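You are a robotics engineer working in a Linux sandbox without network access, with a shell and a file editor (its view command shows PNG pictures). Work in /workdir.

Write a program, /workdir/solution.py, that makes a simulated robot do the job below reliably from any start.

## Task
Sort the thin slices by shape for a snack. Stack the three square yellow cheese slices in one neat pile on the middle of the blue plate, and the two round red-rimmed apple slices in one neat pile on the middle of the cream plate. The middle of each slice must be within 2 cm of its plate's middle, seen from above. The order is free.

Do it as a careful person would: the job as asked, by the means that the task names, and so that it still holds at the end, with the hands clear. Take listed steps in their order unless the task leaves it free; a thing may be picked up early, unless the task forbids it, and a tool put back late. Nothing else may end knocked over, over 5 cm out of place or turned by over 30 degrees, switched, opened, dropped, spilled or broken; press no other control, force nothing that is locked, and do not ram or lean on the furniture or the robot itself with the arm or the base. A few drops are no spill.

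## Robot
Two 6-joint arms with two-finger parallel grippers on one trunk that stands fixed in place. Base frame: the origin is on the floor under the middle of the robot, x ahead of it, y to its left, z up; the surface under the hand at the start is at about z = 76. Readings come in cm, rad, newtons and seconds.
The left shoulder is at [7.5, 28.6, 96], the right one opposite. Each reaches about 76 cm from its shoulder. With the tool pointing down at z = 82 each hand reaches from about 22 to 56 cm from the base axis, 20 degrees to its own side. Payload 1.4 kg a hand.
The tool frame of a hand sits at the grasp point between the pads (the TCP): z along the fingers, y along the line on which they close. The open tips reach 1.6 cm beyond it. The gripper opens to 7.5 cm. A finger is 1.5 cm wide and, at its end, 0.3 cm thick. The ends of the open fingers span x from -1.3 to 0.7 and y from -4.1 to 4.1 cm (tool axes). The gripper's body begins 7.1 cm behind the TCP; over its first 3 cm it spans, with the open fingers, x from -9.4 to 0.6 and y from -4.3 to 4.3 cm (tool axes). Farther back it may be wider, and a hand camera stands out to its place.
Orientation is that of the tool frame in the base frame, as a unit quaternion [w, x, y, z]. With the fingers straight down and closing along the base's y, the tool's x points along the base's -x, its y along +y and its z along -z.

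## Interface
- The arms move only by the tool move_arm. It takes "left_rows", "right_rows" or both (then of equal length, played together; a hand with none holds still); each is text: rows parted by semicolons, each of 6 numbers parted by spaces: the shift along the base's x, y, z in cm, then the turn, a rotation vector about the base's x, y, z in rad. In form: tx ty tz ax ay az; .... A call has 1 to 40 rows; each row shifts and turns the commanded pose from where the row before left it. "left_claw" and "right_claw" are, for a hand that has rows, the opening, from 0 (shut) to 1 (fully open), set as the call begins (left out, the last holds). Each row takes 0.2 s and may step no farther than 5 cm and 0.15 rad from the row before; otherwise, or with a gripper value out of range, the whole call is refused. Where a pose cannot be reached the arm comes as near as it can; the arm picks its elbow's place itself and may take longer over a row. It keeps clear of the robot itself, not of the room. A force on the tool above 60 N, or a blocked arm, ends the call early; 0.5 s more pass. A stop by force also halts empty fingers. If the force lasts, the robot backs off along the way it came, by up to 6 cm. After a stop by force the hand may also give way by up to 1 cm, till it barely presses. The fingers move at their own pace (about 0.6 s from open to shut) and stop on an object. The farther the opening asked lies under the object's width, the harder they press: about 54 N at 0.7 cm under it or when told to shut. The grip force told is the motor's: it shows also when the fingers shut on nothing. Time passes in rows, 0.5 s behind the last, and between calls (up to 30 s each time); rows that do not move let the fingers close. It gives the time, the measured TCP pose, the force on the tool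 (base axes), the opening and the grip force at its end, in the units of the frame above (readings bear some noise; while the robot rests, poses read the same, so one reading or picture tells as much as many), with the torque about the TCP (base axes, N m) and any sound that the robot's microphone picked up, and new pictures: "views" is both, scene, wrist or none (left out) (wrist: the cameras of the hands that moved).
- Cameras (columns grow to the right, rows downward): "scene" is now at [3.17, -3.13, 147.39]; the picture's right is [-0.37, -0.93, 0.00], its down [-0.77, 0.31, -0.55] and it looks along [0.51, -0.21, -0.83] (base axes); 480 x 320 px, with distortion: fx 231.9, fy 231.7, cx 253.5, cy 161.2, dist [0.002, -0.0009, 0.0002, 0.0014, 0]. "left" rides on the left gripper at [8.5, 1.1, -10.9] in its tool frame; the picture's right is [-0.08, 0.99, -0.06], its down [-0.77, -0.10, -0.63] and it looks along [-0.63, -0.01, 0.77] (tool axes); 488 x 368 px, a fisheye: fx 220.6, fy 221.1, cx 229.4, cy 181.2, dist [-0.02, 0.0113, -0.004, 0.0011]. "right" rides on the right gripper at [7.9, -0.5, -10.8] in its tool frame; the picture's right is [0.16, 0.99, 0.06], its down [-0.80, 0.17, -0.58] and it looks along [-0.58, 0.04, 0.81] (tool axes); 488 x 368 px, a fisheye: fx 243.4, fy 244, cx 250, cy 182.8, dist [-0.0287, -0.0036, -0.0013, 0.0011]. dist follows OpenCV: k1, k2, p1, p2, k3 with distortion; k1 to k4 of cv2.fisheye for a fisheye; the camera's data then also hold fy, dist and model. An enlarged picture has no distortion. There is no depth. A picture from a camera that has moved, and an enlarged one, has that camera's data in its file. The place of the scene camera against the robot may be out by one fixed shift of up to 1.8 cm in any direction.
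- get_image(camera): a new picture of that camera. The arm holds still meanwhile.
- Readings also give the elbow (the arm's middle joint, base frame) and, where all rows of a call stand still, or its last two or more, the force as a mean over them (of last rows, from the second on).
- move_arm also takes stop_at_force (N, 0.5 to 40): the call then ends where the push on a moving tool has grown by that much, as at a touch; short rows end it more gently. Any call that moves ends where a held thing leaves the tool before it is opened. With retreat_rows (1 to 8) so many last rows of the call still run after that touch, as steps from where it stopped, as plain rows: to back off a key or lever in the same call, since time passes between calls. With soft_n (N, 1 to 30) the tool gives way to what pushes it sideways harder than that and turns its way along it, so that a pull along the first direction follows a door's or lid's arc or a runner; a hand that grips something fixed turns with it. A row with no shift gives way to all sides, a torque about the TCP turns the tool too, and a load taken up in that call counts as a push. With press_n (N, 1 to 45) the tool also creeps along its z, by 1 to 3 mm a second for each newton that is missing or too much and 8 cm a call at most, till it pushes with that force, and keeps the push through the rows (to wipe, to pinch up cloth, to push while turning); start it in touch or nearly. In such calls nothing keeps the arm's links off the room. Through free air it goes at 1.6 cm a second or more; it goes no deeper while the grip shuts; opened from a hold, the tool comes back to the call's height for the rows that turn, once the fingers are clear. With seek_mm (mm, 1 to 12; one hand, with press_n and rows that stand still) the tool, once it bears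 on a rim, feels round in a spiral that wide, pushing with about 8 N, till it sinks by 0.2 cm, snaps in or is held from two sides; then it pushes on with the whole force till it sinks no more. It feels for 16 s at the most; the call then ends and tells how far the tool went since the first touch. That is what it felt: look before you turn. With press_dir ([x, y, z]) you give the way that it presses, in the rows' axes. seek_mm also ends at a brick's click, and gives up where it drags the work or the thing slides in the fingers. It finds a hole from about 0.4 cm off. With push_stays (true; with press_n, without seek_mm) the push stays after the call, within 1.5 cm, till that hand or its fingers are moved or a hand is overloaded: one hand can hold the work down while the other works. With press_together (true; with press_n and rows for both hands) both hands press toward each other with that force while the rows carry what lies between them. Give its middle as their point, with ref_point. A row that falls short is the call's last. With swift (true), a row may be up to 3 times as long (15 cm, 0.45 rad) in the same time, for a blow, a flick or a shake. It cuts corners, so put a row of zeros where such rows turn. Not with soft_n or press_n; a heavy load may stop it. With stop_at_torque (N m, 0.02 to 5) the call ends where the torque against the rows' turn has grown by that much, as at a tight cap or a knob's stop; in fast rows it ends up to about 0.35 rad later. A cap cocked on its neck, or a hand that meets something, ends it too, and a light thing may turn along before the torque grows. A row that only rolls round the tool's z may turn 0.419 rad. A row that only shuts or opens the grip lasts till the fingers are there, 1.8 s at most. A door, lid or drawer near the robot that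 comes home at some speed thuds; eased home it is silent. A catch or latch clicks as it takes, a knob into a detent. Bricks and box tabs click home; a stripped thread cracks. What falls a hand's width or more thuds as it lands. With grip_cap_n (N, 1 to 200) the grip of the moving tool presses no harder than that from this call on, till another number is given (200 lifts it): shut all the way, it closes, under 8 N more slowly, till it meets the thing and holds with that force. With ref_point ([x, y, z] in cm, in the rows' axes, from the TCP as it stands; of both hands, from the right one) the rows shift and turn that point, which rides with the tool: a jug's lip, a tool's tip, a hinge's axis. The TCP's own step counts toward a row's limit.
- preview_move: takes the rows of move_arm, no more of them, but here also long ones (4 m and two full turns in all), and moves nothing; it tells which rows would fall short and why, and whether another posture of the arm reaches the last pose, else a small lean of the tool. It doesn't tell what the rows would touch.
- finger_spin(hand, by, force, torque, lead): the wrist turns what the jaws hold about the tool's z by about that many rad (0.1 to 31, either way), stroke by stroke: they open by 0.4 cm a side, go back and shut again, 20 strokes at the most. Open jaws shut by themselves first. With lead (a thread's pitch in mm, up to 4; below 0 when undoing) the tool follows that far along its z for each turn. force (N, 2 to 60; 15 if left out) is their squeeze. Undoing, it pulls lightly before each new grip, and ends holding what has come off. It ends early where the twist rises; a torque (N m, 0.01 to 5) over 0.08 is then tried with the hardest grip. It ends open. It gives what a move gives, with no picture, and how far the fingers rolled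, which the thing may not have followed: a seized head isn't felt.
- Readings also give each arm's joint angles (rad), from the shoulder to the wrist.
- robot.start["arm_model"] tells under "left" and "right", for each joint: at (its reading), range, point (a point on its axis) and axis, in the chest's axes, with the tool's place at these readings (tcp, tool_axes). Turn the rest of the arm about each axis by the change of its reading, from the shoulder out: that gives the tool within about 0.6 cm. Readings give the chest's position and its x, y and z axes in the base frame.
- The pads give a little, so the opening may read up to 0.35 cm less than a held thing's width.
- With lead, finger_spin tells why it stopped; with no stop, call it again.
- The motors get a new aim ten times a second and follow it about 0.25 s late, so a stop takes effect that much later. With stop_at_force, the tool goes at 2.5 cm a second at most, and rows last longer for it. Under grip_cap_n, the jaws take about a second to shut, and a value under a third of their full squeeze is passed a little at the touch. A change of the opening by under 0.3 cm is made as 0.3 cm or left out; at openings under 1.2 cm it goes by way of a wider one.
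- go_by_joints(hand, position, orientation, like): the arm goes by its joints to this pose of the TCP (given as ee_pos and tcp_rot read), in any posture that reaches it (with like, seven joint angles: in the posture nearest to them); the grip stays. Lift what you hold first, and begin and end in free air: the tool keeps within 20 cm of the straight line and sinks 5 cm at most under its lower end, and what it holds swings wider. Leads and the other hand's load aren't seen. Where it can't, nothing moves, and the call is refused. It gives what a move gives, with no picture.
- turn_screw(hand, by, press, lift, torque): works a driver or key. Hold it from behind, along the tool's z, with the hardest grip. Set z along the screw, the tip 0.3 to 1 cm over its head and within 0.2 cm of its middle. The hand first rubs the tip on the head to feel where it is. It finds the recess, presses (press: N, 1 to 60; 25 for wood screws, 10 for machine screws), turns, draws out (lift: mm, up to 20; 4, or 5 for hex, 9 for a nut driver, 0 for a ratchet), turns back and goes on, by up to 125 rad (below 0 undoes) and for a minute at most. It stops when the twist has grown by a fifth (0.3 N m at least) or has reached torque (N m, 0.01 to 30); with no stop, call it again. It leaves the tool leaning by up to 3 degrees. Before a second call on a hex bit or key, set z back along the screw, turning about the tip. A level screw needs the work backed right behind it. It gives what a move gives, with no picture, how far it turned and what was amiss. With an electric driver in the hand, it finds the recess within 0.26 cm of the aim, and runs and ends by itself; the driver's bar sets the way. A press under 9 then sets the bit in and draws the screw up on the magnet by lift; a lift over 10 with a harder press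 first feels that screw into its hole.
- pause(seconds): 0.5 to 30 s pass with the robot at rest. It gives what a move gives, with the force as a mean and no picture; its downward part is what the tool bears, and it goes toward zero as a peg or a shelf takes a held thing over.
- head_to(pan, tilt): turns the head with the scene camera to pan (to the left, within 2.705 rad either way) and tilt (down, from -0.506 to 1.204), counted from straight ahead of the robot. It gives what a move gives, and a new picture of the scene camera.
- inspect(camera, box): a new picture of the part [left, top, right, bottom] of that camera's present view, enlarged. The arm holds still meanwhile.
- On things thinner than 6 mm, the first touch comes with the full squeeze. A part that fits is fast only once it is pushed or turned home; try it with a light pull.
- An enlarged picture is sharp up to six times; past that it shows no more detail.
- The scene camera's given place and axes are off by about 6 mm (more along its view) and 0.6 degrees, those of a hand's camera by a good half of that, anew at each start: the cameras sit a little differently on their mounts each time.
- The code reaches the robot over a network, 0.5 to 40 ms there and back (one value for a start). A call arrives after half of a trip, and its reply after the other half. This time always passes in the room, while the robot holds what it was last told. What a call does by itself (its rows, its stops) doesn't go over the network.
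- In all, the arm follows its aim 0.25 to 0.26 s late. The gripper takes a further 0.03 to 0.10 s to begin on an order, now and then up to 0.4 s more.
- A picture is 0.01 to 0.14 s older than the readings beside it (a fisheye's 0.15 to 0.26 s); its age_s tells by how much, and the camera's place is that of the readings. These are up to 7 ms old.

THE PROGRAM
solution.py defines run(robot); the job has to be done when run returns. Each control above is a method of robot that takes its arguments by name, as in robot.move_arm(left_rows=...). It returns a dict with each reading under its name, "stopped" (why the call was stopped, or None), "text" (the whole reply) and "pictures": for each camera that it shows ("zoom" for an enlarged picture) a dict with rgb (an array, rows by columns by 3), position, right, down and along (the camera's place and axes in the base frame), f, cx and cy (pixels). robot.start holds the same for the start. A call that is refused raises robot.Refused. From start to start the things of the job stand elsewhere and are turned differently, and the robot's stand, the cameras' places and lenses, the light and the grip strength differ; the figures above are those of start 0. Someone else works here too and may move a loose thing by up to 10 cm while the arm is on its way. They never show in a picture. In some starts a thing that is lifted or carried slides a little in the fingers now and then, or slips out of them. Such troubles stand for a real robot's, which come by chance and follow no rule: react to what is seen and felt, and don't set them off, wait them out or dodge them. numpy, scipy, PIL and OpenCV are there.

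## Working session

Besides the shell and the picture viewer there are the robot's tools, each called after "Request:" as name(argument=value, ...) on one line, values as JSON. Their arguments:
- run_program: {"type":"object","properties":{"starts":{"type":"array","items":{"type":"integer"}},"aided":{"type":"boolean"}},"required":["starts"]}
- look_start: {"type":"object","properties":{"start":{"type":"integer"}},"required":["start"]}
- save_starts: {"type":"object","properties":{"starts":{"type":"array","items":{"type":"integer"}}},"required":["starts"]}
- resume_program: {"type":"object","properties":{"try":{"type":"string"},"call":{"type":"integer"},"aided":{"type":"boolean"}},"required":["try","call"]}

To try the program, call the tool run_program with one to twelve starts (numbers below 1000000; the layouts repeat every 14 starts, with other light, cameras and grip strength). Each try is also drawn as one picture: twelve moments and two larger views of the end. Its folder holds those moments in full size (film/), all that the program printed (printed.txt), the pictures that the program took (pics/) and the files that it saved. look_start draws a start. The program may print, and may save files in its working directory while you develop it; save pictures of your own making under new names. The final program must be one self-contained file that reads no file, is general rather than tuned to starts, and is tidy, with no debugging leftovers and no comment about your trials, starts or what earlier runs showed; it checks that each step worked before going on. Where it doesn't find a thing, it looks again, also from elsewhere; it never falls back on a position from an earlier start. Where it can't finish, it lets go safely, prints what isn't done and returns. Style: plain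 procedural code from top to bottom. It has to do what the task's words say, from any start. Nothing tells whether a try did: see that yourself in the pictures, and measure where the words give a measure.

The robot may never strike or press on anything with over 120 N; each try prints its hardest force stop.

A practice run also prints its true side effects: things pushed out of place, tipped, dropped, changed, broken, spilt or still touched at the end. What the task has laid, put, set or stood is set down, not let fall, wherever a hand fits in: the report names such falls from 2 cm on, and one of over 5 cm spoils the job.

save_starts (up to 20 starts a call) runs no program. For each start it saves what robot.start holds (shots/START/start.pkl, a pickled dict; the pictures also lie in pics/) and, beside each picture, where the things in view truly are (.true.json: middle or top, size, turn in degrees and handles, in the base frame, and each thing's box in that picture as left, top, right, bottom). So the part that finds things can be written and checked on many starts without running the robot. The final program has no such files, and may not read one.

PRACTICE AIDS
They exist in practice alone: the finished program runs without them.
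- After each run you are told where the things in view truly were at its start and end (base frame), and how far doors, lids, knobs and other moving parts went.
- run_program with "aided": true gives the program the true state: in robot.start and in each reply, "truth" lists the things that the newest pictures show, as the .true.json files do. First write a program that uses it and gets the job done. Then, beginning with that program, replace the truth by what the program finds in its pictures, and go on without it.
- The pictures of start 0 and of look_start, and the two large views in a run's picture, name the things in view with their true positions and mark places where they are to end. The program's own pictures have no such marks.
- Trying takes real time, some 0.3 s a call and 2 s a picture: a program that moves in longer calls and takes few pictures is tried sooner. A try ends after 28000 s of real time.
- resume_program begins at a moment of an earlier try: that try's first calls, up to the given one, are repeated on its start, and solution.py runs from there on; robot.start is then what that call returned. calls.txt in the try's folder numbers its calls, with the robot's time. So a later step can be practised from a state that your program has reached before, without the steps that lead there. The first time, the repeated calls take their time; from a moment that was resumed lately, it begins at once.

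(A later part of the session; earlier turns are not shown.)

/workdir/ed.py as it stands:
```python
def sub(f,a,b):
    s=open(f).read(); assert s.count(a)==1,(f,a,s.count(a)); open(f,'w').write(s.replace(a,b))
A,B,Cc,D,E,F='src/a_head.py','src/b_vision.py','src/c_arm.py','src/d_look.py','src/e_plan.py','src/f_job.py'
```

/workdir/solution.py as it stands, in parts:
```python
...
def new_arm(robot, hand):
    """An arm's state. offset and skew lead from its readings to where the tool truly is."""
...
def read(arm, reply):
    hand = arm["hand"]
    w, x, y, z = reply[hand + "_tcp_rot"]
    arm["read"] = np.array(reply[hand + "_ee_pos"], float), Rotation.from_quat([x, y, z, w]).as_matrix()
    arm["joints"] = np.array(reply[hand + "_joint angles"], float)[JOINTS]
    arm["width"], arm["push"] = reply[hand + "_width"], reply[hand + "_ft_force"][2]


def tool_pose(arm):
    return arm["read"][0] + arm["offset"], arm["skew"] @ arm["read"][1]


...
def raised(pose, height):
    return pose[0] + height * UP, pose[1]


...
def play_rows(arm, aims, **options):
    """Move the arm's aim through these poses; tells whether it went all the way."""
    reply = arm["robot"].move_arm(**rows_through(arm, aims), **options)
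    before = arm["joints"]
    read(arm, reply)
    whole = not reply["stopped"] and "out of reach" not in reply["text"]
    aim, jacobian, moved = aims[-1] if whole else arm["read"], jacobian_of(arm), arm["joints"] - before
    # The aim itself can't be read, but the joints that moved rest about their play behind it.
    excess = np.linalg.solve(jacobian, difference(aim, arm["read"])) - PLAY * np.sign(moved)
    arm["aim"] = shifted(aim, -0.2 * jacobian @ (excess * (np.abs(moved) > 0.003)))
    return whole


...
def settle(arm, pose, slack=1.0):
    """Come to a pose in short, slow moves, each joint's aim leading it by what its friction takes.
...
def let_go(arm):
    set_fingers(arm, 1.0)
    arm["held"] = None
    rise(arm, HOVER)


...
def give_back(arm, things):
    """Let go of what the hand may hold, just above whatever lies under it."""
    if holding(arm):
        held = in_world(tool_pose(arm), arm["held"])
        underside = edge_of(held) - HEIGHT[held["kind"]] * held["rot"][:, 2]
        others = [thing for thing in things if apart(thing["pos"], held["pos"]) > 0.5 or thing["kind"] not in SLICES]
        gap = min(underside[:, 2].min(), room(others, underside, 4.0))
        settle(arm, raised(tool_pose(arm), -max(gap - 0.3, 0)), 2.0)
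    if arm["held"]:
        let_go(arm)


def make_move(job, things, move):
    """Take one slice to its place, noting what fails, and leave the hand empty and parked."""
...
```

```bash
cd /workdir && for f in $(grep -l "left the tool" runs/*/printed.txt); do echo "== $f"; grep -B2 -A4 "left the tool" $f | cut -c1-150; done | tail -220
```

```text
GRIP apple 6.4 mode 2 dz 0.28 1.5s -0.37 0.1N | 0.7s -0.37 0.0N | 0.7s -0.37 0.1N
GRIP apple 6.4 mode 3 dz 0.27 2.1s -0.70 8.2N | 1.3s -0.70 6.8N | 0.8s -0.70 6.7N
==  blue left [-30.  25.]
 look 82 106s l tip [50.24  5.6   8.37] hd -31 pt 25 off -74.81 skew [ 0.46 -0.66] w 7.51 
--
GRIP apple 6.4 mode 0 dz 0.27 1.6s -0.33 4.0N | 0.7s -0.33 4.0N | 0.7s -0.33 3.7N
GRIP apple 6.4 mode 1 dz 0.27 1.5s -0.33 3.6N | 0.7s -0.33 3.6N | 0.8s -0.33 3.9N
   !! 128 move_arm stopped in row 1 (right hand): the held thing left the tool; the commanded pose is now the measured one time_s: 172.2 | left_ee_pos
GRIP apple 6.4 mode 2 dz 0.27 1.6s -0.37 5.4N | 0.8s -0.37 4.7N | 0.7s -0.37 4.8N
GRIP apple 6.4 mode 3 dz 0.27 1.6s -0.30 3.6N | 0.7s -0.30 4.4N | 0.8s -0.30 4.2N
==  cream right [15. 20.]
 look 139 186s r tip [ 49.27 -15.33   8.12] hd 16 pt 20 off -74.66 skew [ 2.1  -4.86] w 7.47 
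== runs/010_start3/printed.txt
CONTACT 138 apple right pitch 20 [0.23 0.26] [0.2  0.23]
GRIP apple 6.4 mode 0 dz 0.29 1.7s -0.39 4.8N | 0.7s -0.39 4.9N | 0.7s -0.39 4.9N
   !! 147 move_arm stopped in row 1 (right hand): the held thing left the tool; the commanded pose is now the measured one time_s: 189.8 | left_ee_pos
GRIP apple 6.4 mode 1 dz 0.34 1.8s -0.49 9.2N | 1.5s -0.44 0.1N | 0.7s -0.44 0.1N
GRIP apple 6.4 mode 2 dz 0.34 0.9s -0.34 0.1N | 0.7s -0.34 0.0N | 0.7s -0.34 0.1N
GRIP apple 6.4 mode 3 dz 0.34 1.9s -0.79 3.2N | 0.7s -0.79 3.3N | 0.7s -0.79 3.6N
==  cream right [30. 25.]
== runs/010_start4/printed.txt
GRIP apple 6.4 mode 0 dz 0.38 1.6s -0.30 3.6N | 0.7s -0.30 3.5N | 0.8s -0.30 3.5N
GRIP apple 6.4 mode 1 dz 0.36 1.4s -0.31 3.6N | 0.7s -0.31 3.9N | 0.8s -0.31 4.0N
   !! 208 move_arm stopped in row 1 (right hand): the held thing left the tool; the commanded pose is now the measured one time_s: 267.4 | left_ee_pos
GRIP apple 6.4 mode 2 dz 0.34 1.6s -0.38 5.7N | 0.7s -0.38 5.4N | 0.8s -0.38 5.7N
GRIP apple 6.4 mode 3 dz 0.34 1.6s -0.31 3.6N | 0.7s -0.31 3.6N | 0.8s -0.31 3.4N
==  cheese right [-11.11  20.  ]
 look 220 284s r tip [ 37.56 -16.82   7.88] hd -10 pt 21 off -75.64 skew [0.93 1.57] w 7.50 
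== runs/018_start12/printed.txt
 look 121 195s l tip [31.47 -6.75  0.18] hd -58 pt 30 off -76.48 skew [ 1.16 -0.25] w 5.74 3.0N ('held', array([0.21, 0.  , 1.32]), array([-0.14, -0.4
       ch(39.0,-26.0,0.80 y28 t0 s0.87 v0.7 r37)
   !! 125 move_arm stopped in row 14 (left hand): the held thing left the tool; the commanded pose is now the measured one time_s: 204.3 | left joints
FAIL carry 125
FAIL put 125
 fingers 127 1.0 -> 7.5 0.1
SURVEY 133 ap(55.9,-20.9,2.00 y0 t0 s1.00 v1.0 r90) ch(46.5,20.2,0.80 y24 t0 s1.00 v1.0 r85) cr(55.4,-20.7,1.83 y0 t0 s1.00 v1.0 r88) bl(57.6,2.7,1.83
== runs/018_start9/printed.txt
 look 19 32s l tip [33.2  26.84  0.35] hd -15 pt 10 off -76.18 skew [-1.05 -0.43] w 5.14 3.6N ('held', array([0.12, 0.  , 1.32]), array([ 0.68, -0.31]
       ap(28.2,16.1,0.89 y0 t0 s1.00 v1.0 r18)
   !! 22 move_arm stopped in row 4 (left hand): the held thing left the tool; the commanded pose is now the measured one time_s: 37.4 | left joints al
FAIL pick 22
 fingers 24 1.0 -> 7.51 0.0
SURVEY 30 ap(27.9,16.8,0.90 y0 t0 s1.00 v1.0 r75) ch(23.8,4.5,0.80 y7 t0 s1.00 v1.0 r72) ap(32.7,-0.6,0.90 y0 t0 s1.00 v1.0 r75) cr(52.5,-2.1,1.83 y0 
PLAN 1.7s ('right', 'ap(32.7,-0.6,0.90 y0 t0 s1.00 v1.0 r75)', 'cost 1.7 hd 60 pitch 25 puthd 45', None)
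--
 look 138 204s l tip [32.32 27.    0.04] hd -16 pt -10 off -76.26 skew [-0.5  -3.44] w 5.18 3.5N ('held', array([0.16, 0.  , 1.17]), array([-0.74, -0.
       
   !! 142 move_arm stopped in row 12 (left hand): the held thing left the tool; the commanded pose is now the measured one time_s: 212.4 | left joints
FAIL carry 142
FAIL put 142
 fingers 144 1.0 -> 7.47 0.0
SURVEY 150 ch(40.5,25.0,0.80 y20 t0 s1.00 v1.0 r82) ap(53.2,-2.0,2.00 y0 t0 s1.00 v1.0 r85) ch(23.8,4.5,0.80 y7 t0 s1.00 v1.0 r72) cr(52.5,-2.1,1.83 y
--
 look 199 290s r tip [ 40.22 -21.77  -0.02] hd 53 pt 5 off -76.58 skew [3.07 0.64] w 5.14 5.1N ('held', array([0.16, 0.  , 1.17]), array([-0.52, -0.13
       
   !! 202 move_arm stopped in row 5 (right hand): the held thing left the tool; the commanded pose is now the measured one time_s: 297.0 | right joint
FAIL pick 202
 fingers 204 1.0 -> 7.47 0.0
SURVEY 212 ch(40.5,25.0,0.80 y20 t0 s1.00 v1.0 r82) ch(23.8,4.5,0.80 y7 t0 s1.00 v1.0 r72) ap(53.2,-2.0,2.00 y0 t0 s1.00 v1.0 r85) cr(52.5,-2.1,1.83 y
   preview left hand would fall short: row 9 (row 9: the arm would meet the robot's body; short by 2.0 cm and 0.0 rad; another posture of the arm reac
== runs/020_start14/printed.txt
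 look 130 206s l tip [32.97 -6.28  0.13] hd -11 pt 15 off -76.44 skew [2.22 1.47] w 5.15 3.1N ('held', array([0.21, 0.  , 1.34]), array([-0.47, -0.41]
       bl(50.0,4.9,1.83 y0 t0 s0.97 v0.5 r28) ap(42.0,-8.0,0.80 y0 t0 s1.00 v0.9 r22) ch(33.5,-25.1,0.84 y157 t0 s1.00 v1.0 r26)
   !! 133 move_arm stopped in row 4 (left hand): the held thing left the tool; the commanded pose is now the measured one time_s: 211.7 | left joints 
FAIL pick 133
 fingers 135 1.0 -> 7.47 0.1
SURVEY 143 cr(50.2,-18.3,1.83 y0 t0 s1.00 v1.0 r85) bl(49.2,6.4,1.83 y0 t0 s1.00 v1.0 r82) ch(33.3,-5.0,0.80 y169 t0 s1.00 v1.0 r75) ap(42.2,-6.7,0.90
PLAN 1.9s ('left', 'ch(34.0,11.5,0.80 y109 t0 s1.00 v1.0 r76)', 'cost 1.2 hd -71 pitch 10 puthd -45', None)
--
 look 199 314s l tip [32.57 -5.8   0.04] hd -12 pt 15 off -76.34 skew [2.17 1.52] w 5.12 6.6N ('held', array([0.01, 0.  , 1.22]), array([ 0.36, -0.26]
       bl(50.0,5.1,1.83 y0 t0 s0.97 v0.5 r29) ap(42.1,-7.9,0.82 y0 t0 s1.00 v1.0 r23) ch(33.5,-25.1,0.86 y157 t0 s0.97 v1.0 r27) ch(46.6,4.5,2.20 y135
   !! 201 move_arm stopped in row 3 (left hand): the held thing left the tool; the commanded pose is now the measured one time_s: 318.4 | left joints 
   settle 200 2 False [ 0.04  0.05 -0.05  0.    0.    0.  ] [-2.4, -0.1]
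FAIL pick 201
 fingers 203 1.0 -> 7.5 0.1
SURVEY 211 cr(50.2,-18.3,1.83 y0 t0 s1.00 v1.0 r85) bl(49.2,6.4,1.83 y0 t0 s1.00 v1.0 r82) ch(33.2,-4.9,0.80 y170 t0 s1.00 v1.0 r75) ap(42.1,-6.7,0.90
== runs/020_start18/printed.txt
 look 24 40s l tip [28.96  5.47 -0.  ] hd -42 pt 10 off -76.09 skew [-0.4  -3.19] w 5.17 3.5N ('held', array([0.3 , 0.  , 1.19]), array([-0.39,  0.81]
       ap(25.0,14.8,0.90 y0 t0 s1.00 v0.5 r11) ap(34.2,-5.6,0.90 y0 t0 s1.00 v0.5 r25)
   !! 26 move_arm stopped in row 2 (left hand): the held thing left the tool; the commanded pose is now the measured one time_s: 44.0 | left joints al
   settle 25 2 False [-0.1   0.08 -0.02  0.04  0.11 -0.  ] [-3.7, 0.0]
FAIL pick 26
 fingers 28 1.0 -> 7.48 0.1
SURVEY 35 bl(54.4,19.9,1.83 y0 t0 s1.00 v1.0 r87) cr(53.2,-4.7,1.83 y0 t0 s1.00 v1.0 r84) ap(33.5,-5.9,0.90 y0 t0 s1.00 v1.0 r75) ap(25.5,14.6,0.90 y0
--
 look 526 861s l tip [50.06 14.94  1.73] hd 56 pt 9 off -76.12 skew [ 0.92 -1.21] w 5.17 3.4N ('held', array([0.12, 0.  , 1.25]), array([15.7, -1.7]))
       bl(54.3,20.0,1.79 y0 t0 s1.00 v0.5 r19) ch(54.6,20.5,1.72 y74 t0 s0.98 v0.9 r20)
   !! 530 move_arm stopped in row 15 (left hand): the held thing left the tool; the commanded pose is now the measured one time_s: 869.3 | left joints
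FAIL carry 530
FAIL put 530
 fingers 532 1.0 -> 7.5 0.1
SURVEY 540 bl(54.3,19.8,1.83 y0 t0 s1.00 v1.0 r87) cr(53.2,-4.7,1.83 y0 t0 s1.00 v1.0 r84) ap(53.2,-4.6,2.20 y0 t0 s1.00 v1.0 r85) ch(54.2,20.0,2.20 y
== runs/021_start19/printed.txt
 look 98 152s l tip [49.64 16.15  1.8 ] hd -44 pt 8 off -75.49 skew [0.1  1.53] w 5.15 3.4N ('held', array([0.13, 0.  , 1.11]), array([11.36,  8.95]))
       bl(55.2,16.0,1.83 y0 t0 s0.96 v0.7 r18) ch(32.6,-16.5,0.80 y139 t0 s0.81 v1.0 r45)
   !! 102 move_arm stopped in row 9 (left hand): the held thing left the tool; the commanded pose is now the measured one time_s: 159.5 | left joints 
FAIL carry 102
FAIL put 102
 fingers 104 1.0 -> 7.5 0.1
SURVEY 112 cr(50.1,-8.3,1.83 y0 t0 s1.00 v1.0 r83) bl(54.1,15.7,1.83 y0 t0 s0.99 v1.0 r86) ap(49.6,-8.3,2.20 y0 t0 s1.00 v1.0 r83) ap(24.2,13.3,0.90 y
--
 look 142 220s l tip [49.93 14.02  1.61] hd -51 pt 19 off -75.47 skew [-0.14  1.37] w 5.15 2.9N ('held', array([0.14, 0.  , 1.2 ]), array([ 5.42, 15.3
       cr(50.7,-8.2,1.83 y0 t0 s1.00 v0.6 r36) bl(55.3,15.9,1.88 y0 t0 s0.96 v0.7 r16) ch(32.7,-16.5,0.80 y139 t0 s0.78 v1.0 r45)
   !! 146 move_arm stopped in row 21 (left hand): the held thing left the tool; the commanded pose is now the measured one time_s: 229.5 | left joints
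FAIL carry 146
FAIL put 146
 fingers 148 1.0 -> 7.5 0.0
SURVEY 156 cr(50.0,-8.3,1.83 y0 t0 s1.00 v1.0 r83) bl(54.0,15.7,1.83 y0 t0 s0.98 v1.0 r86) ap(49.6,-8.3,2.20 y0 t0 s1.00 v1.0 r84) ap(24.1,13.3,0.90 y
--
 look 327 454s l tip [28.39  2.95  0.08] hd -25 pt 10 off -75.95 skew [-0.75 -0.82] w 5.15 5.3N ('held', array([0.19, 0.  , 1.17]), array([0.49, 0.63]
       ap(24.8,13.1,0.90 y0 t0 s1.00 v0.6 r13) ch(56.2,15.4,2.20 y150 t0 s0.89 v1.0 r38)
   !! 330 move_arm stopped in row 1 (left hand): the held thing left the tool; the commanded pose is now the measured one time_s: 459.1 | left joints 
FAIL pick 330
 fingers 332 1.0 -> 7.47 0.0
SURVEY 340 cr(49.9,-8.3,1.83 y0 t0 s1.00 v1.0 r83) bl(53.9,15.7,1.83 y0 t0 s0.98 v1.0 r86) ap(49.5,-8.3,2.20 y0 t0 s1.00 v1.0 r83) ap(24.1,13.3,0.90 y
   preview right hand would fall short: row 9 (row 9: the arm would meet the robot's body; short by 3.7 cm and 0.0 rad; another posture of the arm rea
== runs/021_start21/printed.txt
 look 63 103s l tip [ 35.56 -12.01   0.36] hd -94 pt 25 off -76.69 skew [ 1.27 -1.92] w 5.76 3.4N ('held', array([0.07, 0.  , 1.23]), array([0.11, 0.2
       
   !! 67 move_arm stopped in row 19 (left hand): the held thing left the tool; the commanded pose is now the measured one time_s: 112.9 | left joints 
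 fingers 69 1.0 -> 7.5 0.1
 fingers 71 0.0 -> 0.0 0.0
DID DROP cheese at 3.2 [('raclet', [36.1, 32.5, 76.7], 0), ('side p', [58.9, 17.2, 77.4], 0), ('raclet', [27.6, 4.9, 76.7], 0), ('raclet', [49.2, 7.7,
FAIL put 71
--
 look 110 184s l tip [27.96 -4.73  0.13] hd -86 pt 25 off -76.53 skew [ 1.32 -2.46] w 5.76 3.8N ('held', array([0.3 , 0.  , 1.25]), array([-0.39,  0.0
       ch(18.3,-8.5,0.92 y89 t0 s0.77 v0.9 r20)
   !! 114 move_arm stopped in row 21 (left hand): the held thing left the tool; the commanded pose is now the measured one time_s: 194.1 | left joints
FAIL carry 114
FAIL put 114
 fingers 116 1.0 -> 7.5 0.1
SURVEY 124 bl(58.3,17.3,1.83 y0 t0 s1.00 v1.0 r89) cr(51.7,-5.8,1.83 y0 t0 s1.00 v1.0 r84) ap(51.1,-5.8,2.20 y0 t0 s1.00 v1.0 r84) ap(25.8,23.3,0.90 y
--
 look 434 683s l tip [45.11 11.54  0.34] hd -66 pt -11 off -76.80 skew [13.82  4.13] w 5.78 4.1N ('held', array([-0.2 ,  0.  ,  1.08]), array([-1.91, 
       ch(57.3,18.2,2.20 y76 t12 s1.00 v0.6 r19)
   !! 438 move_arm stopped in row 9 (left hand): the held thing left the tool; the commanded pose is now the measured one time_s: 689.5 | left joints 
FAIL carry 438
FAIL carry 439
FAIL put 439
 fingers 441 1.0 -> 7.5 0.1
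== runs/024_start25/printed.txt
 look 333 511s l tip [36.55 -1.21  0.19] hd 15 pt 25 off -76.67 skew [ 0.23 -0.34] w 5.71 7.9N ('held', array([0.23, 0.  , 1.18]), array([-0.17, -0.26
       
   !! 337 move_arm stopped in row 11 (left hand): the held thing left the tool; the commanded pose is now the measured one time_s: 519.4 | left joints
FAIL carry 337
FAIL put 337
 fingers 339 1.0 -> 7.5 0.0
SURVEY 348 cr(54.4,-10.1,1.83 y0 t0 s1.00 v1.0 r85) bl(57.2,12.2,1.83 y0 t0 s1.00 v1.0 r87) ap(54.8,-10.5,2.20 y0 t0 s1.00 v1.0 r85) ch(43.6,4.4,0.80 
== runs/024_start26/printed.txt
 look 349 525s l tip [34.43 -0.38  0.3 ] hd -60 pt 30 off -76.37 skew [0.33 0.61] w 5.75 2.9N ('held', array([0.24, 0.  , 1.36]), array([-0.02,  0.05]
       
   !! 353 move_arm stopped in row 14 (left hand): the held thing left the tool; the commanded pose is now the measured one time_s: 534.1 | left joints
FAIL carry 353
FAIL put 353
 fingers 355 1.0 -> 7.47 0.0
SURVEY 364 cr(54.6,-20.2,1.83 y0 t0 s1.00 v1.0 r88) bl(56.9,3.4,1.83 y0 t0 s0.95 v1.0 r86) ap(54.6,-20.3,2.20 y0 t0 s1.00 v1.0 r89) ch(56.5,3.1,2.20 y
== runs/026_start146/printed.txt
 look 34 64s l tip [30.29 14.93  0.19] hd 2 pt 10 off -76.72 skew [-1.54 -1.44] w 5.17 3.9N ('held', array([-0.03,  0.  ,  1.23]), array([-0.25, -0.3 
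       cr(50.8,-14.0,1.83 y0 t0 s1.00 v0.6 r42)
   !! 36 move_arm stopped in row 5 (left hand): the held thing left the tool; the commanded pose is now the measured one time_s: 69.0 | left joints al
FAIL pick 36
 fingers 38 1.0 -> 7.5 0.1
SURVEY 44 bl(49.3,9.0,1.83 y0 t0 s1.00 v1.0 r82) cr(50.9,-14.8,1.83 y0 t0 s1.00 v1.0 r84) ap(22.0,2.5,0.90 y0 t0 s1.00 v1.0 r70) ap(28.4,-14.9,0.90 y0
PLAN 2.3s ('right', 'ap(28.4,-14.9,0.90 y0 t0 s1.00 v1.0 r74)', 'cost 1.5 hd 60 pitch 10 puthd 45', None)
== runs/026_start149/printed.txt
 look 184 292s r tip [ 40.06 -21.83   0.17] hd 54 pt 5 off -76.53 skew [3.71 0.93] w 5.16 2.9N ('held', array([-0.03,  0.  ,  1.11]), array([ 0.  , -0
       
   !! 185 move_arm stopped in row 6 (right hand): the held thing left the tool; the commanded pose is now the measured one time_s: 295.2 | right joint
   settle 185 1 False [-0.09  0.04  0.26 -0.1   0.2   0.11] [-0.6]
FAIL pick 185
 fingers 187 1.0 -> 7.5 0.0
SURVEY 195 bl(54.5,17.4,1.83 y0 t0 s1.00 v1.0 r86) cr(54.3,-3.7,1.83 y0 t0 s1.00 v1.0 r84) ch(54.4,17.3,2.20 y79 t0 s1.00 v1.0 r85) ap(54.7,-3.8,2.20 
== runs/027_start1005/printed.txt
 look 193 295s r tip [ 39.16 -17.24  -0.01] hd -6 pt 5 off -76.56 skew [-2.78  0.12] w 5.76 4.1N ('held', array([0.24, 0.  , 1.27]), array([-0.56, -0.
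       
   !! 197 move_arm stopped in row 11 (right hand): the held thing left the tool; the commanded pose is now the measured one time_s: 304.0 | right join
FAIL carry 197
FAIL put 197
 fingers 199 1.0 -> 7.47 0.1
SURVEY 205 cr(54.5,-10.9,1.83 y0 t0 s1.00 v1.0 r85) bl(57.4,11.5,1.83 y0 t0 s0.99 v1.0 r87) ap(54.8,-11.2,2.20 y0 t0 s1.00 v1.0 r85) ch(57.2,11.5,2.20
== runs/027_start1006/printed.txt
 look 252 399s l tip [33.92 -2.08  0.1 ] hd 16 pt 30 off -76.39 skew [2.02 1.8 ] w 5.76 3.3N ('held', array([0.14, 0.  , 1.32]), array([-0.09, -0.23])
       
   !! 256 move_arm stopped in row 18 (left hand): the held thing left the tool; the commanded pose is now the measured one time_s: 408.4 | left joints
FAIL carry 256
FAIL put 256
 fingers 258 1.0 -> 7.49 0.0
SURVEY 264 cr(54.9,-21.4,1.83 y0 t0 s1.00 v1.0 r87) bl(57.3,2.4,1.83 y0 t0 s0.99 v1.0 r86) ap(55.0,-21.5,2.20 y0 t0 s1.00 v1.0 r87) ch(56.0,2.2,2.20 y
== runs/027_start1008/printed.txt
 look 158 255s l tip [ 30.74 -12.07  -0.09] hd -11 pt 15 off -76.61 skew [2.51 1.4 ] w 5.15 4.5N ('held', array([-0.09,  0.  ,  1.13]), array([-0.39, 
       ch(32.9,-24.5,1.13 y155 t0 s0.97 v1.0 r22) ch(47.0,3.5,2.20 y122 t0 s0.84 v1.0 r31)
   !! 160 move_arm stopped in row 4 (left hand): the held thing left the tool; the commanded pose is now the measured one time_s: 259.9 | left joints 
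   settle 159 2 False [-0.17  0.13 -0.34  0.5   0.31 -0.05] [-2.4, -0.6]
FAIL pick 160
 fingers 162 1.0 -> 7.5 0.0
SURVEY 170 cr(49.6,-17.2,1.83 y0 t0 s1.00 v1.0 r84) bl(48.8,7.6,1.83 y0 t0 s1.00 v1.0 r82) ap(49.7,-17.2,2.20 y0 t0 s1.00 v1.0 r84) ch(33.4,-23.3,0.80
--
 look 195 315s l tip [ 30.7  -11.99   0.11] hd -12 pt 15 off -76.62 skew [2.47 1.3 ] w 5.15 3.2N ('held', array([0.11, 0.  , 1.31]), array([-0.15, -0.
       ch(32.7,-24.5,1.13 y155 t0 s0.95 v1.0 r22) ch(47.0,3.5,2.20 y122 t0 s0.84 v1.0 r32)
   !! 199 move_arm stopped in row 20 (left hand): the held thing left the tool; the commanded pose is now the measured one time_s: 324.3 | left joints
FAIL carry 199
FAIL put 199
 fingers 201 1.0 -> 7.5 0.1
SURVEY 207 cr(49.6,-17.2,1.83 y0 t0 s1.00 v1.0 r84) bl(48.8,7.6,1.83 y0 t0 s1.00 v1.0 r82) ap(49.7,-17.2,2.20 y0 t0 s1.00 v1.0 r84) ch(33.4,-23.3,0.80
== runs/027_start1009/printed.txt
       bl(47.5,11.8,1.84 y0 t0 s1.00 v0.7 r18)
 yaw_under 90.0 -> 90.0
   !! 170 move_arm stopped in row 5 (left hand): the held thing left the tool; the commanded pose is now the measured one time_s: 272.5 | left joints 
   settle 170 1 False [ 0.14 -0.1  -0.44 -0.16 -0.26 -0.24] [0.4]
FAIL lay_down 170
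FAIL carry 173
FAIL put 173
--
 look 299 479s l tip [32.95 -1.4   0.16] hd -32 pt 10 off -75.81 skew [3.17 1.85] w 5.76 3.6N ('held', array([0.27, 0.  , 1.13]), array([-0.5 ,  0.27]
       ch(46.9,10.6,2.20 y88 t0 s1.00 v0.7 r23)
   !! 301 move_arm stopped in row 3 (left hand): the held thing left the tool; the commanded pose is now the measured one time_s: 484.5 | left joints 
   settle 300 2 False [-0.03  0.03 -0.01  0.08 -0.14  0.01] [-2.4, 0.3]
FAIL pick 301
 fingers 303 1.0 -> 7.5 0.1
SURVEY 311 bl(46.9,12.4,1.83 y0 t0 s1.00 v1.0 r81) cr(50.6,-10.2,1.83 y0 t0 s1.00 v1.0 r84) ap(51.2,-10.0,2.20 y0 t0 s1.00 v1.0 r84) ch(46.7,12.5,2.20
```

```bash
cd /workdir && cp -r src old/src_v8 && cat > /tmp/e1.py <<'EOF'
from ed import *
sub(Cc, '''    before = arm["joints"]
    read(arm, reply)
    whole =''', '''    before = arm["joints"]
    # If a slice has slipped out, the fingers take a moment to close and so to show it.
    read(arm, arm["robot"].pause(seconds=1.5) if reply["stopped"] and arm["held"] else reply)
    whole =''')
sub(F, '''        settle(arm, raised(tool_pose(arm), -max(gap - 0.3, 0)), 2.0)
    if arm["held"]:
        let_go(arm)
''', '''        settle(arm, raised(tool_pose(arm), -max(gap - 0.3, 0)), 2.0)
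        let_go(arm)
    elif arm["held"]:
        print(f"The {arm['hand']} hand has lost its {arm['held']['kind']} slice.")
        let_go(arm)
''')
EOF
PYTHONPATH=. python /tmp/e1.py && cat src/*.py > solution.py && python -c "import solution" && awk 'length>120' solution.py | wc -l && python -m pyflakes solution.py; diff old/solution_025.py solution.py
```

```text
0
68c68
< MOST_MOVES = 24
---
> MOST_MOVES = 30
327a328,329
>     if thing["range"] > FAR and thing["support"] < 0.85 and contrast @ CHANNEL[kind] < 0.16:
>         return False
548c550,551
<     read(arm, reply)
---
>     # If a slice has slipped out, the fingers take a moment to close and so to show it.
>     read(arm, arm["robot"].pause(seconds=1.5) if reply["stopped"] and arm["held"] else reply)
933,934c936,937
<         grasp, put = move["grasp"], move["put"]
<         if reachable(move["arm"], [raised(grasp, HOVER), grasp, raised(grasp, CARRY), raised(put, 3.5), put]):
---
>         first, last = move["grasp"], move["put"]
>         if reachable(move["arm"], [raised(first, HOVER), first, raised(first, CARRY), raised(last, 3.5), last]):
1119c1122,1124
<     if arm["held"]:
---
>         let_go(arm)
>     elif arm["held"]:
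>         print(f"The {arm['hand']} hand has lost its {arm['held']['kind']} slice.")
1136,1137c1141,1144
<         if not put(job, arm, others, move["spot"]) and arm["held"] is None:
<             arm["failed"].append(move["put"])
---
>         if not put(job, arm, others, move["spot"]):
>             job["unsure"].add(thing["kind"])
>             if arm["held"] is None:
>                 arm["failed"].append(move["put"])
python3.13: No module named pyflakes
```

```bash
cd /workdir && cat calls.py; cat sh.py; cat moved.py; ls runs/027_start1009 runs/025_start151 | head -40; grep -rn "pause" runs/*/calls.txt | head -3
```

```text
import sys,pickle,glob,numpy as np
from rp import *
LOG,LK=load(sys.argv[1])
aim={h:np.array(LOG[0][2][h+'_ee_pos'],float) for h in ('left','right')}
for i,(n,k,o) in enumerate(LOG):
    hs=[h for h in aim if h+'_rows' in k and n=='move_arm']
    for h in hs:
        R=np.array([[float(v) for v in r.split()] for r in k[h+'_rows'].split(';')]); aim[h]=aim[h]+R[:,:3].sum(0)
        if o['stopped'] or 'out of reach' in o['text']: aim[h]=np.array(o[h+'_ee_pos'],float)
        if int(sys.argv[2])<=i<=int(sys.argv[3]):
            extra=[l for l in o['text'].split('\n') if not l.startswith(('left_','right_','chest','head','truth','time','left joints','right joints'))]
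            print(i,'%.1f'%o['time_s'],h[0],len(R),R.sum(0)[:3],'pos',np.array(o[h+'_ee_pos']),'aim-pos',aim[h]-o[h+'_ee_pos'],'F',o[h+'_ft_force'],'w',o[h+'_width'],o[h+'_finger_force'],{a:b for a,b in k.items() if 'rows' not in a} or '',str(extra)[:200] if extra else '')
import sys,glob,cv2,numpy as np,os
# sh.py run lo hi cols [zoom|hand|all]
ims=[]
for a in sys.argv[2:]:
    run,lo,hi,what=a.split(':')
    for f in sorted(glob.glob(f'runs/{run}/pics/*.png')):
        n,c=os.path.basename(f)[:-4].split('_')
        if not int(lo)<=int(n)<=int(hi) or c=='scene' or (what=='zoom' and c!='zoom') or (what=='hand' and c=='zoom'): continue
        im=cv2.imread(f); im=np.clip(im*(215/np.percentile(im,99)),0,255).astype(np.uint8)
        im=cv2.resize(im[20:290,60:420] if c!='zoom' else im[0:240,80:400],(320,240),interpolation=cv2.INTER_AREA)
        cv2.putText(im,run[-3:]+' '+n+c[0],(4,18),0,.55,(255,255,255),2); ims.append(im)
c=int(sys.argv[1]); ims+=[ims[0]*0]*(-len(ims)%c)
cv2.imwrite('o.png',np.vstack([np.hstack(ims[i:i+c]) for i in range(0,len(ims),c)]))
from rp import *
for run in sys.argv[1:]:
  for d in sorted(glob.glob('runs/'+run+'*')):
    LOG,LK=load(d[5:]); last={}; print('==',d)
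    for i,(n,k,o) in enumerate(LOG):
        for t in o.get('truth',[]):
            if 'plate' not in t['name']: continue
            c=np.array(t['centre'][:2]); key=min(last,key=lambda q:np.linalg.norm(last[q][1]-c),default=None)
            if key is None or np.linalg.norm(last[key][1]-c)>12: key=len(last); last[key]=(i,c)
            if np.linalg.norm(last[key][1]-c)>.12: print('  plate',key,last[key],'->',i,c)
            last[key]=(i,c)
runs/025_start151:
calls.txt
film
film.png
pics
printed.txt
solution.py

runs/027_start1009:
calls.txt
film
film.png
log0.z
log1.z
pics
printed.txt
solution.py
```

```bash
cd /workdir && cp solution.py /tmp/clean.py && cat >> solution.py <<'EOF'


def run(robot):
    arm = new_arm(robot, "left") if "arm_model" in robot.start else {"hand": "left"}
    reply = robot.pause(seconds=1.5)
    read(arm, reply)
    print(sorted(reply), arm["width"], arm["push"], arm["joints"], arm["read"][0])
EOF
```

```text
(no output)
```

Request:
resume_program(try="027_start1009", call=2)

```text
start 1009: the program ran to its end; ended at 10 s after 1 calls; force stops 0; side effects: none; picture: runs/028_start1009/film.png
truly, at the start (base frame, cm): raclette cheese slice middle [31.2, 24.8, 75.6], turned 97.0 degrees; side plate middle [47.0, 13.0, 76.3], turned -93.0 degrees; raclette cheese slice middle [23.9, 4.4, 75.6], turned -7.0 degrees; raclette cheese slice middle [33.0, -22.1, 75.6], turned 63.0 degrees; apple slice middle [24.1, 17.1, 75.7], turned -180.0 degrees; side plate middle [50.6, -9.9, 76.3], turned -164.0 degrees; apple slice middle [29.3, -4.3, 75.7], turned 151.0 degrees
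truly, at the end (base frame, cm): raclette cheese slice middle [31.2, 24.8, 75.6], turned 97.0 degrees; side plate middle [47.0, 13.0, 76.3], turned -93.0 degrees; raclette cheese slice middle [23.9, 4.4, 75.6], turned -7.0 degrees; raclette cheese slice middle [33.0, -22.1, 75.6], turned 63.0 degrees; apple slice middle [24.1, 17.1, 75.7], turned -180.0 degrees; side plate middle [50.6, -9.9, 76.3], turned -164.0 degrees; apple slice middle [29.3, -4.3, 75.7], turned 151.0 degrees
['chest axes', 'chest position', 'head pan, tilt', 'left_ee_pos', 'left_elbow', 'left_finger_force', 'left_ft_force', 'left_joint angles', 'left_mean force', 'left_moment', 'left_tcp_rot', 'left_width', 'pictures', 'right_ee_pos', 'right_elbow', 'right_finger_force', 'right_ft_force', 'right_joint angles', 'right_mean force', 'right_moment', 'right_tcp_rot', 'right_width', 'stopped', 'text', 'time_s'] 7.5 -1.2 [-0.609  0.031  1.789  1.321  1.578 -0.312] [24.73 44.82 98.12]
```

```bash
cd /workdir && cat src/*.py > solution.py && cmp solution.py /tmp/clean.py && tail -5 solution.py
```

```text
        if is_piled(job, kind):
            print(f"Done: {total} {kind} slices are piled on the {PLATE_FOR[kind]} plate.")
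        else:
            print(f"Not done: no tidy pile of {total} {kind} slices was seen on the {PLATE_FOR[kind]} plate "
                  f"({job['count'][kind]} counted there).")
```

Request:
run_program(starts=[2000,2001,2002,2003,2004,2005,2006,2007,2008,2009,2010,2011])

```text
start 2000: the program ran to its end; ended at 431 s after 291 calls; force stops 0; side effects: none; picture: runs/029_start2000/film.png
truly, at the start (base frame, cm): raclette cheese slice middle [47.2, 20.5, 76.3], turned 24.0 degrees; side plate middle [58.3, 2.6, 77.0], turned -169.0 degrees; raclette cheese slice middle [31.9, -5.9, 76.3], turned 30.0 degrees; raclette cheese slice middle [39.5, -28.0, 76.3], turned 102.0 degrees; apple slice middle [42.6, 4.3, 76.4], turned -30.0 degrees; side plate middle [56.0, -21.1, 77.0], turned 176.0 degrees; apple slice middle [34.4, -16.2, 76.4], turned 147.0 degrees
truly, at the end (base frame, cm): raclette cheese slice middle [58.1, 2.4, 77.6], turned 59.0 degrees; side plate middle [58.3, 2.6, 77.0], turned -169.0 degrees; raclette cheese slice middle [58.2, 2.6, 76.8], turned 58.0 degrees; raclette cheese slice middle [57.9, 2.8, 78.4], turned 60.0 degrees; apple slice middle [56.1, -21.3, 76.9], turned -30.0 degrees; side plate middle [56.0, -21.1, 77.0], turned 176.0 degrees; apple slice middle [56.0, -21.2, 77.8], turned 140.0 degrees
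Done: 3 cheese slices are piled on the blue plate.
Done: 2 apple slices are piled on the cream plate.

start 2001: the program ran to its end; ended at 483 s after 313 calls; force stops 0; side effects: none; picture: runs/029_start2001/film.png
truly, at the start (base frame, cm): raclette cheese slice middle [32.3, 11.7, 76.3], turned -100.0 degrees; side plate middle [47.2, 8.0, 77.0], turned -1.0 degrees; raclette cheese slice middle [27.8, -2.6, 76.3], turned -56.0 degrees; raclette cheese slice middle [31.6, -24.6, 76.3], turned 51.0 degrees; apple slice middle [24.7, 10.9, 76.3], turned -37.0 degrees; side plate middle [48.8, -13.3, 77.0], turned -178.0 degrees; apple slice middle [34.2, -15.0, 76.3], turned 0.0 degrees
truly, at the end (base frame, cm): raclette cheese slice middle [47.3, 8.1, 77.6], turned -45.0 degrees; side plate middle [47.2, 8.0, 77.0], turned -1.0 degrees; raclette cheese slice middle [47.3, 8.0, 76.8], turned -45.0 degrees; raclette cheese slice middle [46.7, 8.0, 78.4], turned 134.0 degrees; apple slice middle [48.8, -13.4, 77.7], turned -97.0 degrees; side plate middle [48.8, -13.3, 77.0], turned -178.0 degrees; apple slice middle [48.8, -13.2, 76.8], turned 0.0 degrees
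The right hand has lost its cheese slice.
Done: 3 cheese slices are piled on the blue plate.
Done: 2 apple slices are piled on the cream plate.

start 2002: the program ran to its end; ended at 411 s after 264 calls; force stops 0; side effects: none; picture: runs/029_start2002/film.png
truly, at the start (base frame, cm): raclette cheese slice middle [34.4, 11.4, 76.4], turned 109.0 degrees; side plate middle [49.6, 6.2, 77.1], turned -176.0 degrees; raclette cheese slice middle [33.8, -5.4, 76.4], turned 169.0 degrees; raclette cheese slice middle [34.3, -24.7, 76.4], turned 157.0 degrees; apple slice middle [25.6, -3.1, 76.4], turned -177.0 degrees; side plate middle [50.5, -18.6, 77.1], turned 178.0 degrees; apple slice middle [34.0, -16.2, 76.4], turned 165.0 degrees
truly, at the end (base frame, cm): raclette cheese slice middle [49.6, 6.2, 77.7], turned 167.0 degrees; side plate middle [49.6, 6.2, 77.1], turned -176.0 degrees; raclette cheese slice middle [49.5, 6.3, 76.9], turned 165.0 degrees; raclette cheese slice middle [49.6, 6.3, 78.5], turned 166.0 degrees; apple slice middle [50.7, -18.5, 77.8], turned 156.0 degrees; side plate middle [50.5, -18.6, 77.1], turned 178.0 degrees; apple slice middle [50.7, -18.8, 76.9], turned 166.0 degrees
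Done: 3 cheese slices are piled on the blue plate.
Done: 2 apple slices are piled on the cream plate.

start 2003: the program ran to its end; ended at 398 s after 246 calls; force stops 0; side effects: none; picture: runs/029_start2003/film.png
truly, at the start (base frame, cm): raclette cheese slice middle [31.2, 24.8, 75.6], turned 97.0 degrees; side plate middle [47.0, 13.0, 76.3], turned -93.0 degrees; raclette cheese slice middle [23.9, 4.4, 75.6], turned -7.0 degrees; raclette cheese slice middle [33.0, -22.1, 75.6], turned 63.0 degrees; apple slice middle [24.1, 17.1, 75.7], turned -180.0 degrees; side plate middle [50.6, -9.9, 76.3], turned -164.0 degrees; apple slice middle [29.3, -4.3, 75.7], turned 151.0 degrees
truly, at the end (base frame, cm): raclette cheese slice middle [47.0, 12.9, 76.1], turned 92.0 degrees; side plate middle [47.0, 13.0, 76.3], turned -93.0 degrees; raclette cheese slice middle [47.0, 13.5, 76.9], turned -89.0 degrees; raclette cheese slice middle [46.8, 13.0, 77.7], turned 91.0 degrees; apple slice middle [50.7, -9.9, 77.1], turned 135.0 degrees; side plate middle [50.6, -9.9, 76.3], turned -164.0 degrees; apple slice middle [50.8, -10.1, 76.2], turned 137.0 degrees
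The left hand has lost its cheese slice.
Done: 3 cheese slices are piled on the blue plate.
Done: 2 apple slices are piled on the cream plate.

start 2004: the program ran to its end; ended at 348 s after 218 calls; force stops 0; side effects: none; picture: runs/029_start2004/film.png
truly, at the start (base frame, cm): raclette cheese slice middle [31.8, 19.8, 76.0], turned 163.0 degrees; side plate middle [50.9, 5.3, 76.7], turned 165.0 degrees; raclette cheese slice middle [24.9, 0.9, 76.0], turned -108.0 degrees; raclette cheese slice middle [32.6, -25.7, 76.0], turned 46.0 degrees; apple slice middle [33.4, 7.1, 76.0], turned -167.0 degrees; side plate middle [50.3, -16.2, 76.7], turned 91.0 degrees; apple slice middle [30.8, -14.5, 76.0], turned 130.0 degrees
truly, at the end (base frame, cm): raclette cheese slice middle [50.9, 5.3, 77.3], turned 136.0 degrees; side plate middle [50.9, 5.3, 76.7], turned 165.0 degrees; raclette cheese slice middle [51.2, 5.4, 76.5], turned -43.0 degrees; raclette cheese slice middle [50.7, 5.2, 78.1], turned 136.0 degrees; apple slice middle [50.3, -16.3, 76.5], turned 178.0 degrees; side plate middle [50.3, -16.2, 76.7], turned 91.0 degrees; apple slice middle [50.3, -16.2, 77.4], turned 130.0 degrees
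Done: 3 cheese slices are piled on the blue plate.
Done: 2 apple slices are piled on the cream plate.

start 2005: the program ran to its end; ended at 348 s after 227 calls; force stops 0; side effects: none; picture: runs/029_start2005/film.png
truly, at the start (base frame, cm): raclette cheese slice middle [36.1, 21.7, 76.1], turned -123.0 degrees; side plate middle [50.8, 14.9, 76.8], turned -162.0 degrees; raclette cheese slice middle [33.8, 2.5, 76.1], turned 176.0 degrees; raclette cheese slice middle [36.6, -18.2, 76.1], turned -168.0 degrees; apple slice middle [36.0, 9.7, 76.1], turned -14.0 degrees; side plate middle [50.1, -9.0, 76.8], turned -174.0 degrees; apple slice middle [31.2, -6.4, 76.1], turned -7.0 degrees
truly, at the end (base frame, cm): raclette cheese slice middle [51.0, 14.8, 76.6], turned -120.0 degrees; side plate middle [50.8, 14.9, 76.8], turned -162.0 degrees; raclette cheese slice middle [50.9, 15.0, 77.4], turned -118.0 degrees; raclette cheese slice middle [50.8, 15.0, 78.2], turned -119.0 degrees; apple slice middle [50.3, -9.3, 77.5], turned -14.0 degrees; side plate middle [50.1, -9.0, 76.8], turned -174.0 degrees; apple slice middle [50.2, -8.8, 76.6], turned -23.0 degrees
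Done: 3 cheese slices are piled on the blue plate.
Done: 2 apple slices are piled on the cream plate.

start 2006: the program ran to its end; ended at 654 s after 417 calls; force stops 0; side effects: none; picture: runs/029_start2006/film.png
truly, at the start (base frame, cm): raclette cheese slice middle [29.9, 30.4, 76.4], turned 14.0 degrees; side plate middle [54.4, 19.8, 77.1], turned 76.0 degrees; raclette cheese slice middle [29.3, 5.0, 76.4], turned 136.0 degrees; raclette cheese slice middle [39.2, -16.2, 76.4], turned -12.0 degrees; apple slice middle [25.5, 14.7, 76.5], turned 58.0 degrees; side plate middle [53.1, -4.7, 77.1], turned -163.0 degrees; apple slice middle [33.4, -5.8, 76.5], turned -85.0 degrees
truly, at the end (base frame, cm): raclette cheese slice middle [54.5, 20.0, 78.5], turned -31.0 degrees; side plate middle [54.3, 19.8, 77.1], turned 76.0 degrees; raclette cheese slice middle [54.7, 19.8, 76.9], turned 149.0 degrees; raclette cheese slice middle [54.8, 19.9, 77.7], turned -31.0 degrees; apple slice middle [53.3, -4.7, 77.9], turned -2.0 degrees; side plate middle [53.1, -4.7, 77.1], turned -163.0 degrees; apple slice middle [52.8, -5.0, 77.0], turned -100.0 degrees
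The left hand has lost its cheese slice.
The left hand has lost its cheese slice.
The left hand has lost its cheese slice.
Done: 3 cheese slices are piled on the blue plate.
Done: 2 apple slices are piled on the cream plate.

start 2007: the program ran to its end; ended at 554 s after 466 calls; force stops 0; side effects: none; picture: runs/029_start2007/film.png
truly, at the start (base frame, cm): raclette cheese slice middle [34.3, 17.4, 76.0], turned 119.0 degrees; side plate middle [55.1, 16.3, 76.7], turned -79.0 degrees; raclette cheese slice middle [28.9, 3.1, 76.0], turned -24.0 degrees; raclette cheese slice middle [33.4, -16.9, 76.0], turned -41.0 degrees; apple slice middle [24.7, 13.7, 76.0], turned -66.0 degrees; side plate middle [51.2, -8.2, 76.7], turned -175.0 degrees; apple slice middle [30.6, -5.6, 76.0], turned -102.0 degrees
truly, at the end (base frame, cm): raclette cheese slice middle [55.0, 16.4, 76.5], turned 151.0 degrees; side plate middle [55.1, 16.3, 76.7], turned -79.0 degrees; raclette cheese slice middle [55.4, 16.3, 78.1], turned -30.0 degrees; raclette cheese slice middle [54.8, 16.7, 77.3], turned -30.0 degrees; apple slice middle [51.3, -8.3, 77.4], turned -65.0 degrees; side plate middle [51.2, -8.2, 76.7], turned -175.0 degrees; apple slice middle [51.4, -8.3, 76.5], turned -118.0 degrees
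The left hand has lost its cheese slice.
Done: 3 cheese slices are piled on the blue plate.
Done: 2 apple slices are piled on the cream plate.

start 2008: the program ran to its end; ended at 442 s after 292 calls; force stops 0; side effects: none; picture: runs/029_start2008/film.png
truly, at the start (base frame, cm): raclette cheese slice middle [30.8, 14.5, 77.3], turned -178.0 degrees; side plate middle [48.3, 9.3, 78.0], turned 161.0 degrees; raclette cheese slice middle [20.1, -8.1, 77.3], turned -5.0 degrees; raclette cheese slice middle [35.8, -24.7, 77.3], turned 59.0 degrees; apple slice middle [27.5, 4.4, 77.4], turned 174.0 degrees; side plate middle [50.0, -14.4, 78.0], turned -179.0 degrees; apple slice middle [27.7, -14.6, 77.4], turned 165.0 degrees
truly, at the end (base frame, cm): raclette cheese slice middle [48.3, 9.4, 77.8], turned 179.0 degrees; side plate middle [48.3, 9.3, 78.0], turned 161.0 degrees; raclette cheese slice middle [48.5, 9.5, 79.4], turned 1.0 degrees; raclette cheese slice middle [48.3, 9.2, 78.6], turned 0.0 degrees; apple slice middle [50.0, -14.3, 77.9], turned 143.0 degrees; side plate middle [50.0, -14.4, 78.0], turned -179.0 degrees; apple slice middle [50.0, -14.2, 78.8], turned 150.0 degrees
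Done: 3 cheese slices are piled on the blue plate.
Done: 2 apple slices are piled on the cream plate.

start 2009: the program ran to its end; ended at 346 s after 216 calls; force stops 0; side effects: none; picture: runs/029_start2009/film.png
truly, at the start (base frame, cm): raclette cheese slice middle [36.1, 32.6, 76.7], turned -20.0 degrees; side plate middle [58.9, 17.2, 77.4], turned -167.0 degrees; raclette cheese slice middle [27.6, 4.9, 76.7], turned -178.0 degrees; raclette cheese slice middle [35.8, -12.1, 76.7], turned 174.0 degrees; apple slice middle [26.3, 23.3, 76.7], turned 21.0 degrees; side plate middle [52.3, -6.0, 77.4], turned 164.0 degrees; apple slice middle [28.4, -3.7, 76.7], turned -38.0 degrees
truly, at the end (base frame, cm): raclette cheese slice middle [58.8, 17.1, 78.8], turned -106.0 degrees; side plate middle [58.9, 17.2, 77.4], turned -167.0 degrees; raclette cheese slice middle [58.8, 17.2, 78.0], turned -106.0 degrees; raclette cheese slice middle [58.8, 17.4, 77.2], turned -105.0 degrees; apple slice middle [52.5, -5.9, 78.1], turned -5.0 degrees; side plate middle [52.3, -6.0, 77.4], turned 164.0 degrees; apple slice middle [52.4, -5.7, 77.2], turned -81.0 degrees
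Done: 3 cheese slices are piled on the blue plate.
Done: 2 apple slices are piled on the cream plate.

start 2010: the program ran to its end; ended at 447 s after 280 calls; force stops 0; side effects: none; picture: runs/029_start2010/film.png
truly, at the start (base frame, cm): raclette cheese slice middle [34.6, 21.2, 76.2], turned -169.0 degrees; side plate middle [49.9, 13.8, 76.9], turned -65.0 degrees; raclette cheese slice middle [30.5, 2.5, 76.2], turned -7.0 degrees; raclette cheese slice middle [35.3, -13.2, 76.2], turned -1.0 degrees; apple slice middle [27.1, 11.8, 76.3], turned 112.0 degrees; side plate middle [52.8, -10.0, 76.9], turned -180.0 degrees; apple slice middle [25.5, -10.8, 76.3], turned -147.0 degrees
truly, at the end (base frame, cm): raclette cheese slice middle [48.9, 14.5, 76.7], turned -177.0 degrees; side plate middle [49.9, 13.8, 76.9], turned -65.0 degrees; raclette cheese slice middle [49.8, 13.0, 77.5], turned -5.0 degrees; raclette cheese slice middle [49.9, 13.9, 78.3], turned -5.0 degrees; apple slice middle [53.1, -10.1, 76.8], turned 51.0 degrees; side plate middle [52.8, -10.0, 76.9], turned -180.0 degrees; apple slice middle [52.7, -10.1, 77.7], turned 153.0 degrees
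The left hand has lost its cheese slice.
The left hand has lost its cheese slice.
The left hand has lost its cheese slice.
Done: 3 cheese slices are piled on the blue plate.
Done: 2 apple slices are piled on the cream plate.

start 2011: the program ran to its end; ended at 390 s after 251 calls; force stops 0; side effects: none; picture: runs/029_start2011/film.png
truly, at the start (base frame, cm): raclette cheese slice middle [33.6, 26.8, 76.7], turned 168.0 degrees; side plate middle [53.4, 17.8, 77.4], turned 107.0 degrees; raclette cheese slice middle [24.5, 3.6, 76.7], turned -174.0 degrees; raclette cheese slice middle [40.4, -21.4, 76.7], turned 51.0 degrees; apple slice middle [28.7, 16.0, 76.7], turned -97.0 degrees; side plate middle [53.3, -3.2, 77.4], turned -174.0 degrees; apple slice middle [33.4, -1.5, 76.7], turned -103.0 degrees
truly, at the end (base frame, cm): raclette cheese slice middle [53.2, 17.7, 78.0], turned -117.0 degrees; side plate middle [53.4, 17.8, 77.4], turned 107.0 degrees; raclette cheese slice middle [53.4, 17.8, 77.2], turned -117.0 degrees; raclette cheese slice middle [53.5, 17.9, 78.8], turned 63.0 degrees; apple slice middle [53.5, -3.3, 78.1], turned -142.0 degrees; side plate middle [53.3, -3.2, 77.4], turned -174.0 degrees; apple slice middle [53.2, -3.3, 77.2], turned -118.0 degrees
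Done: 3 cheese slices are piled on the blue plate.
Done: 2 apple slices are piled on the cream plate.
```

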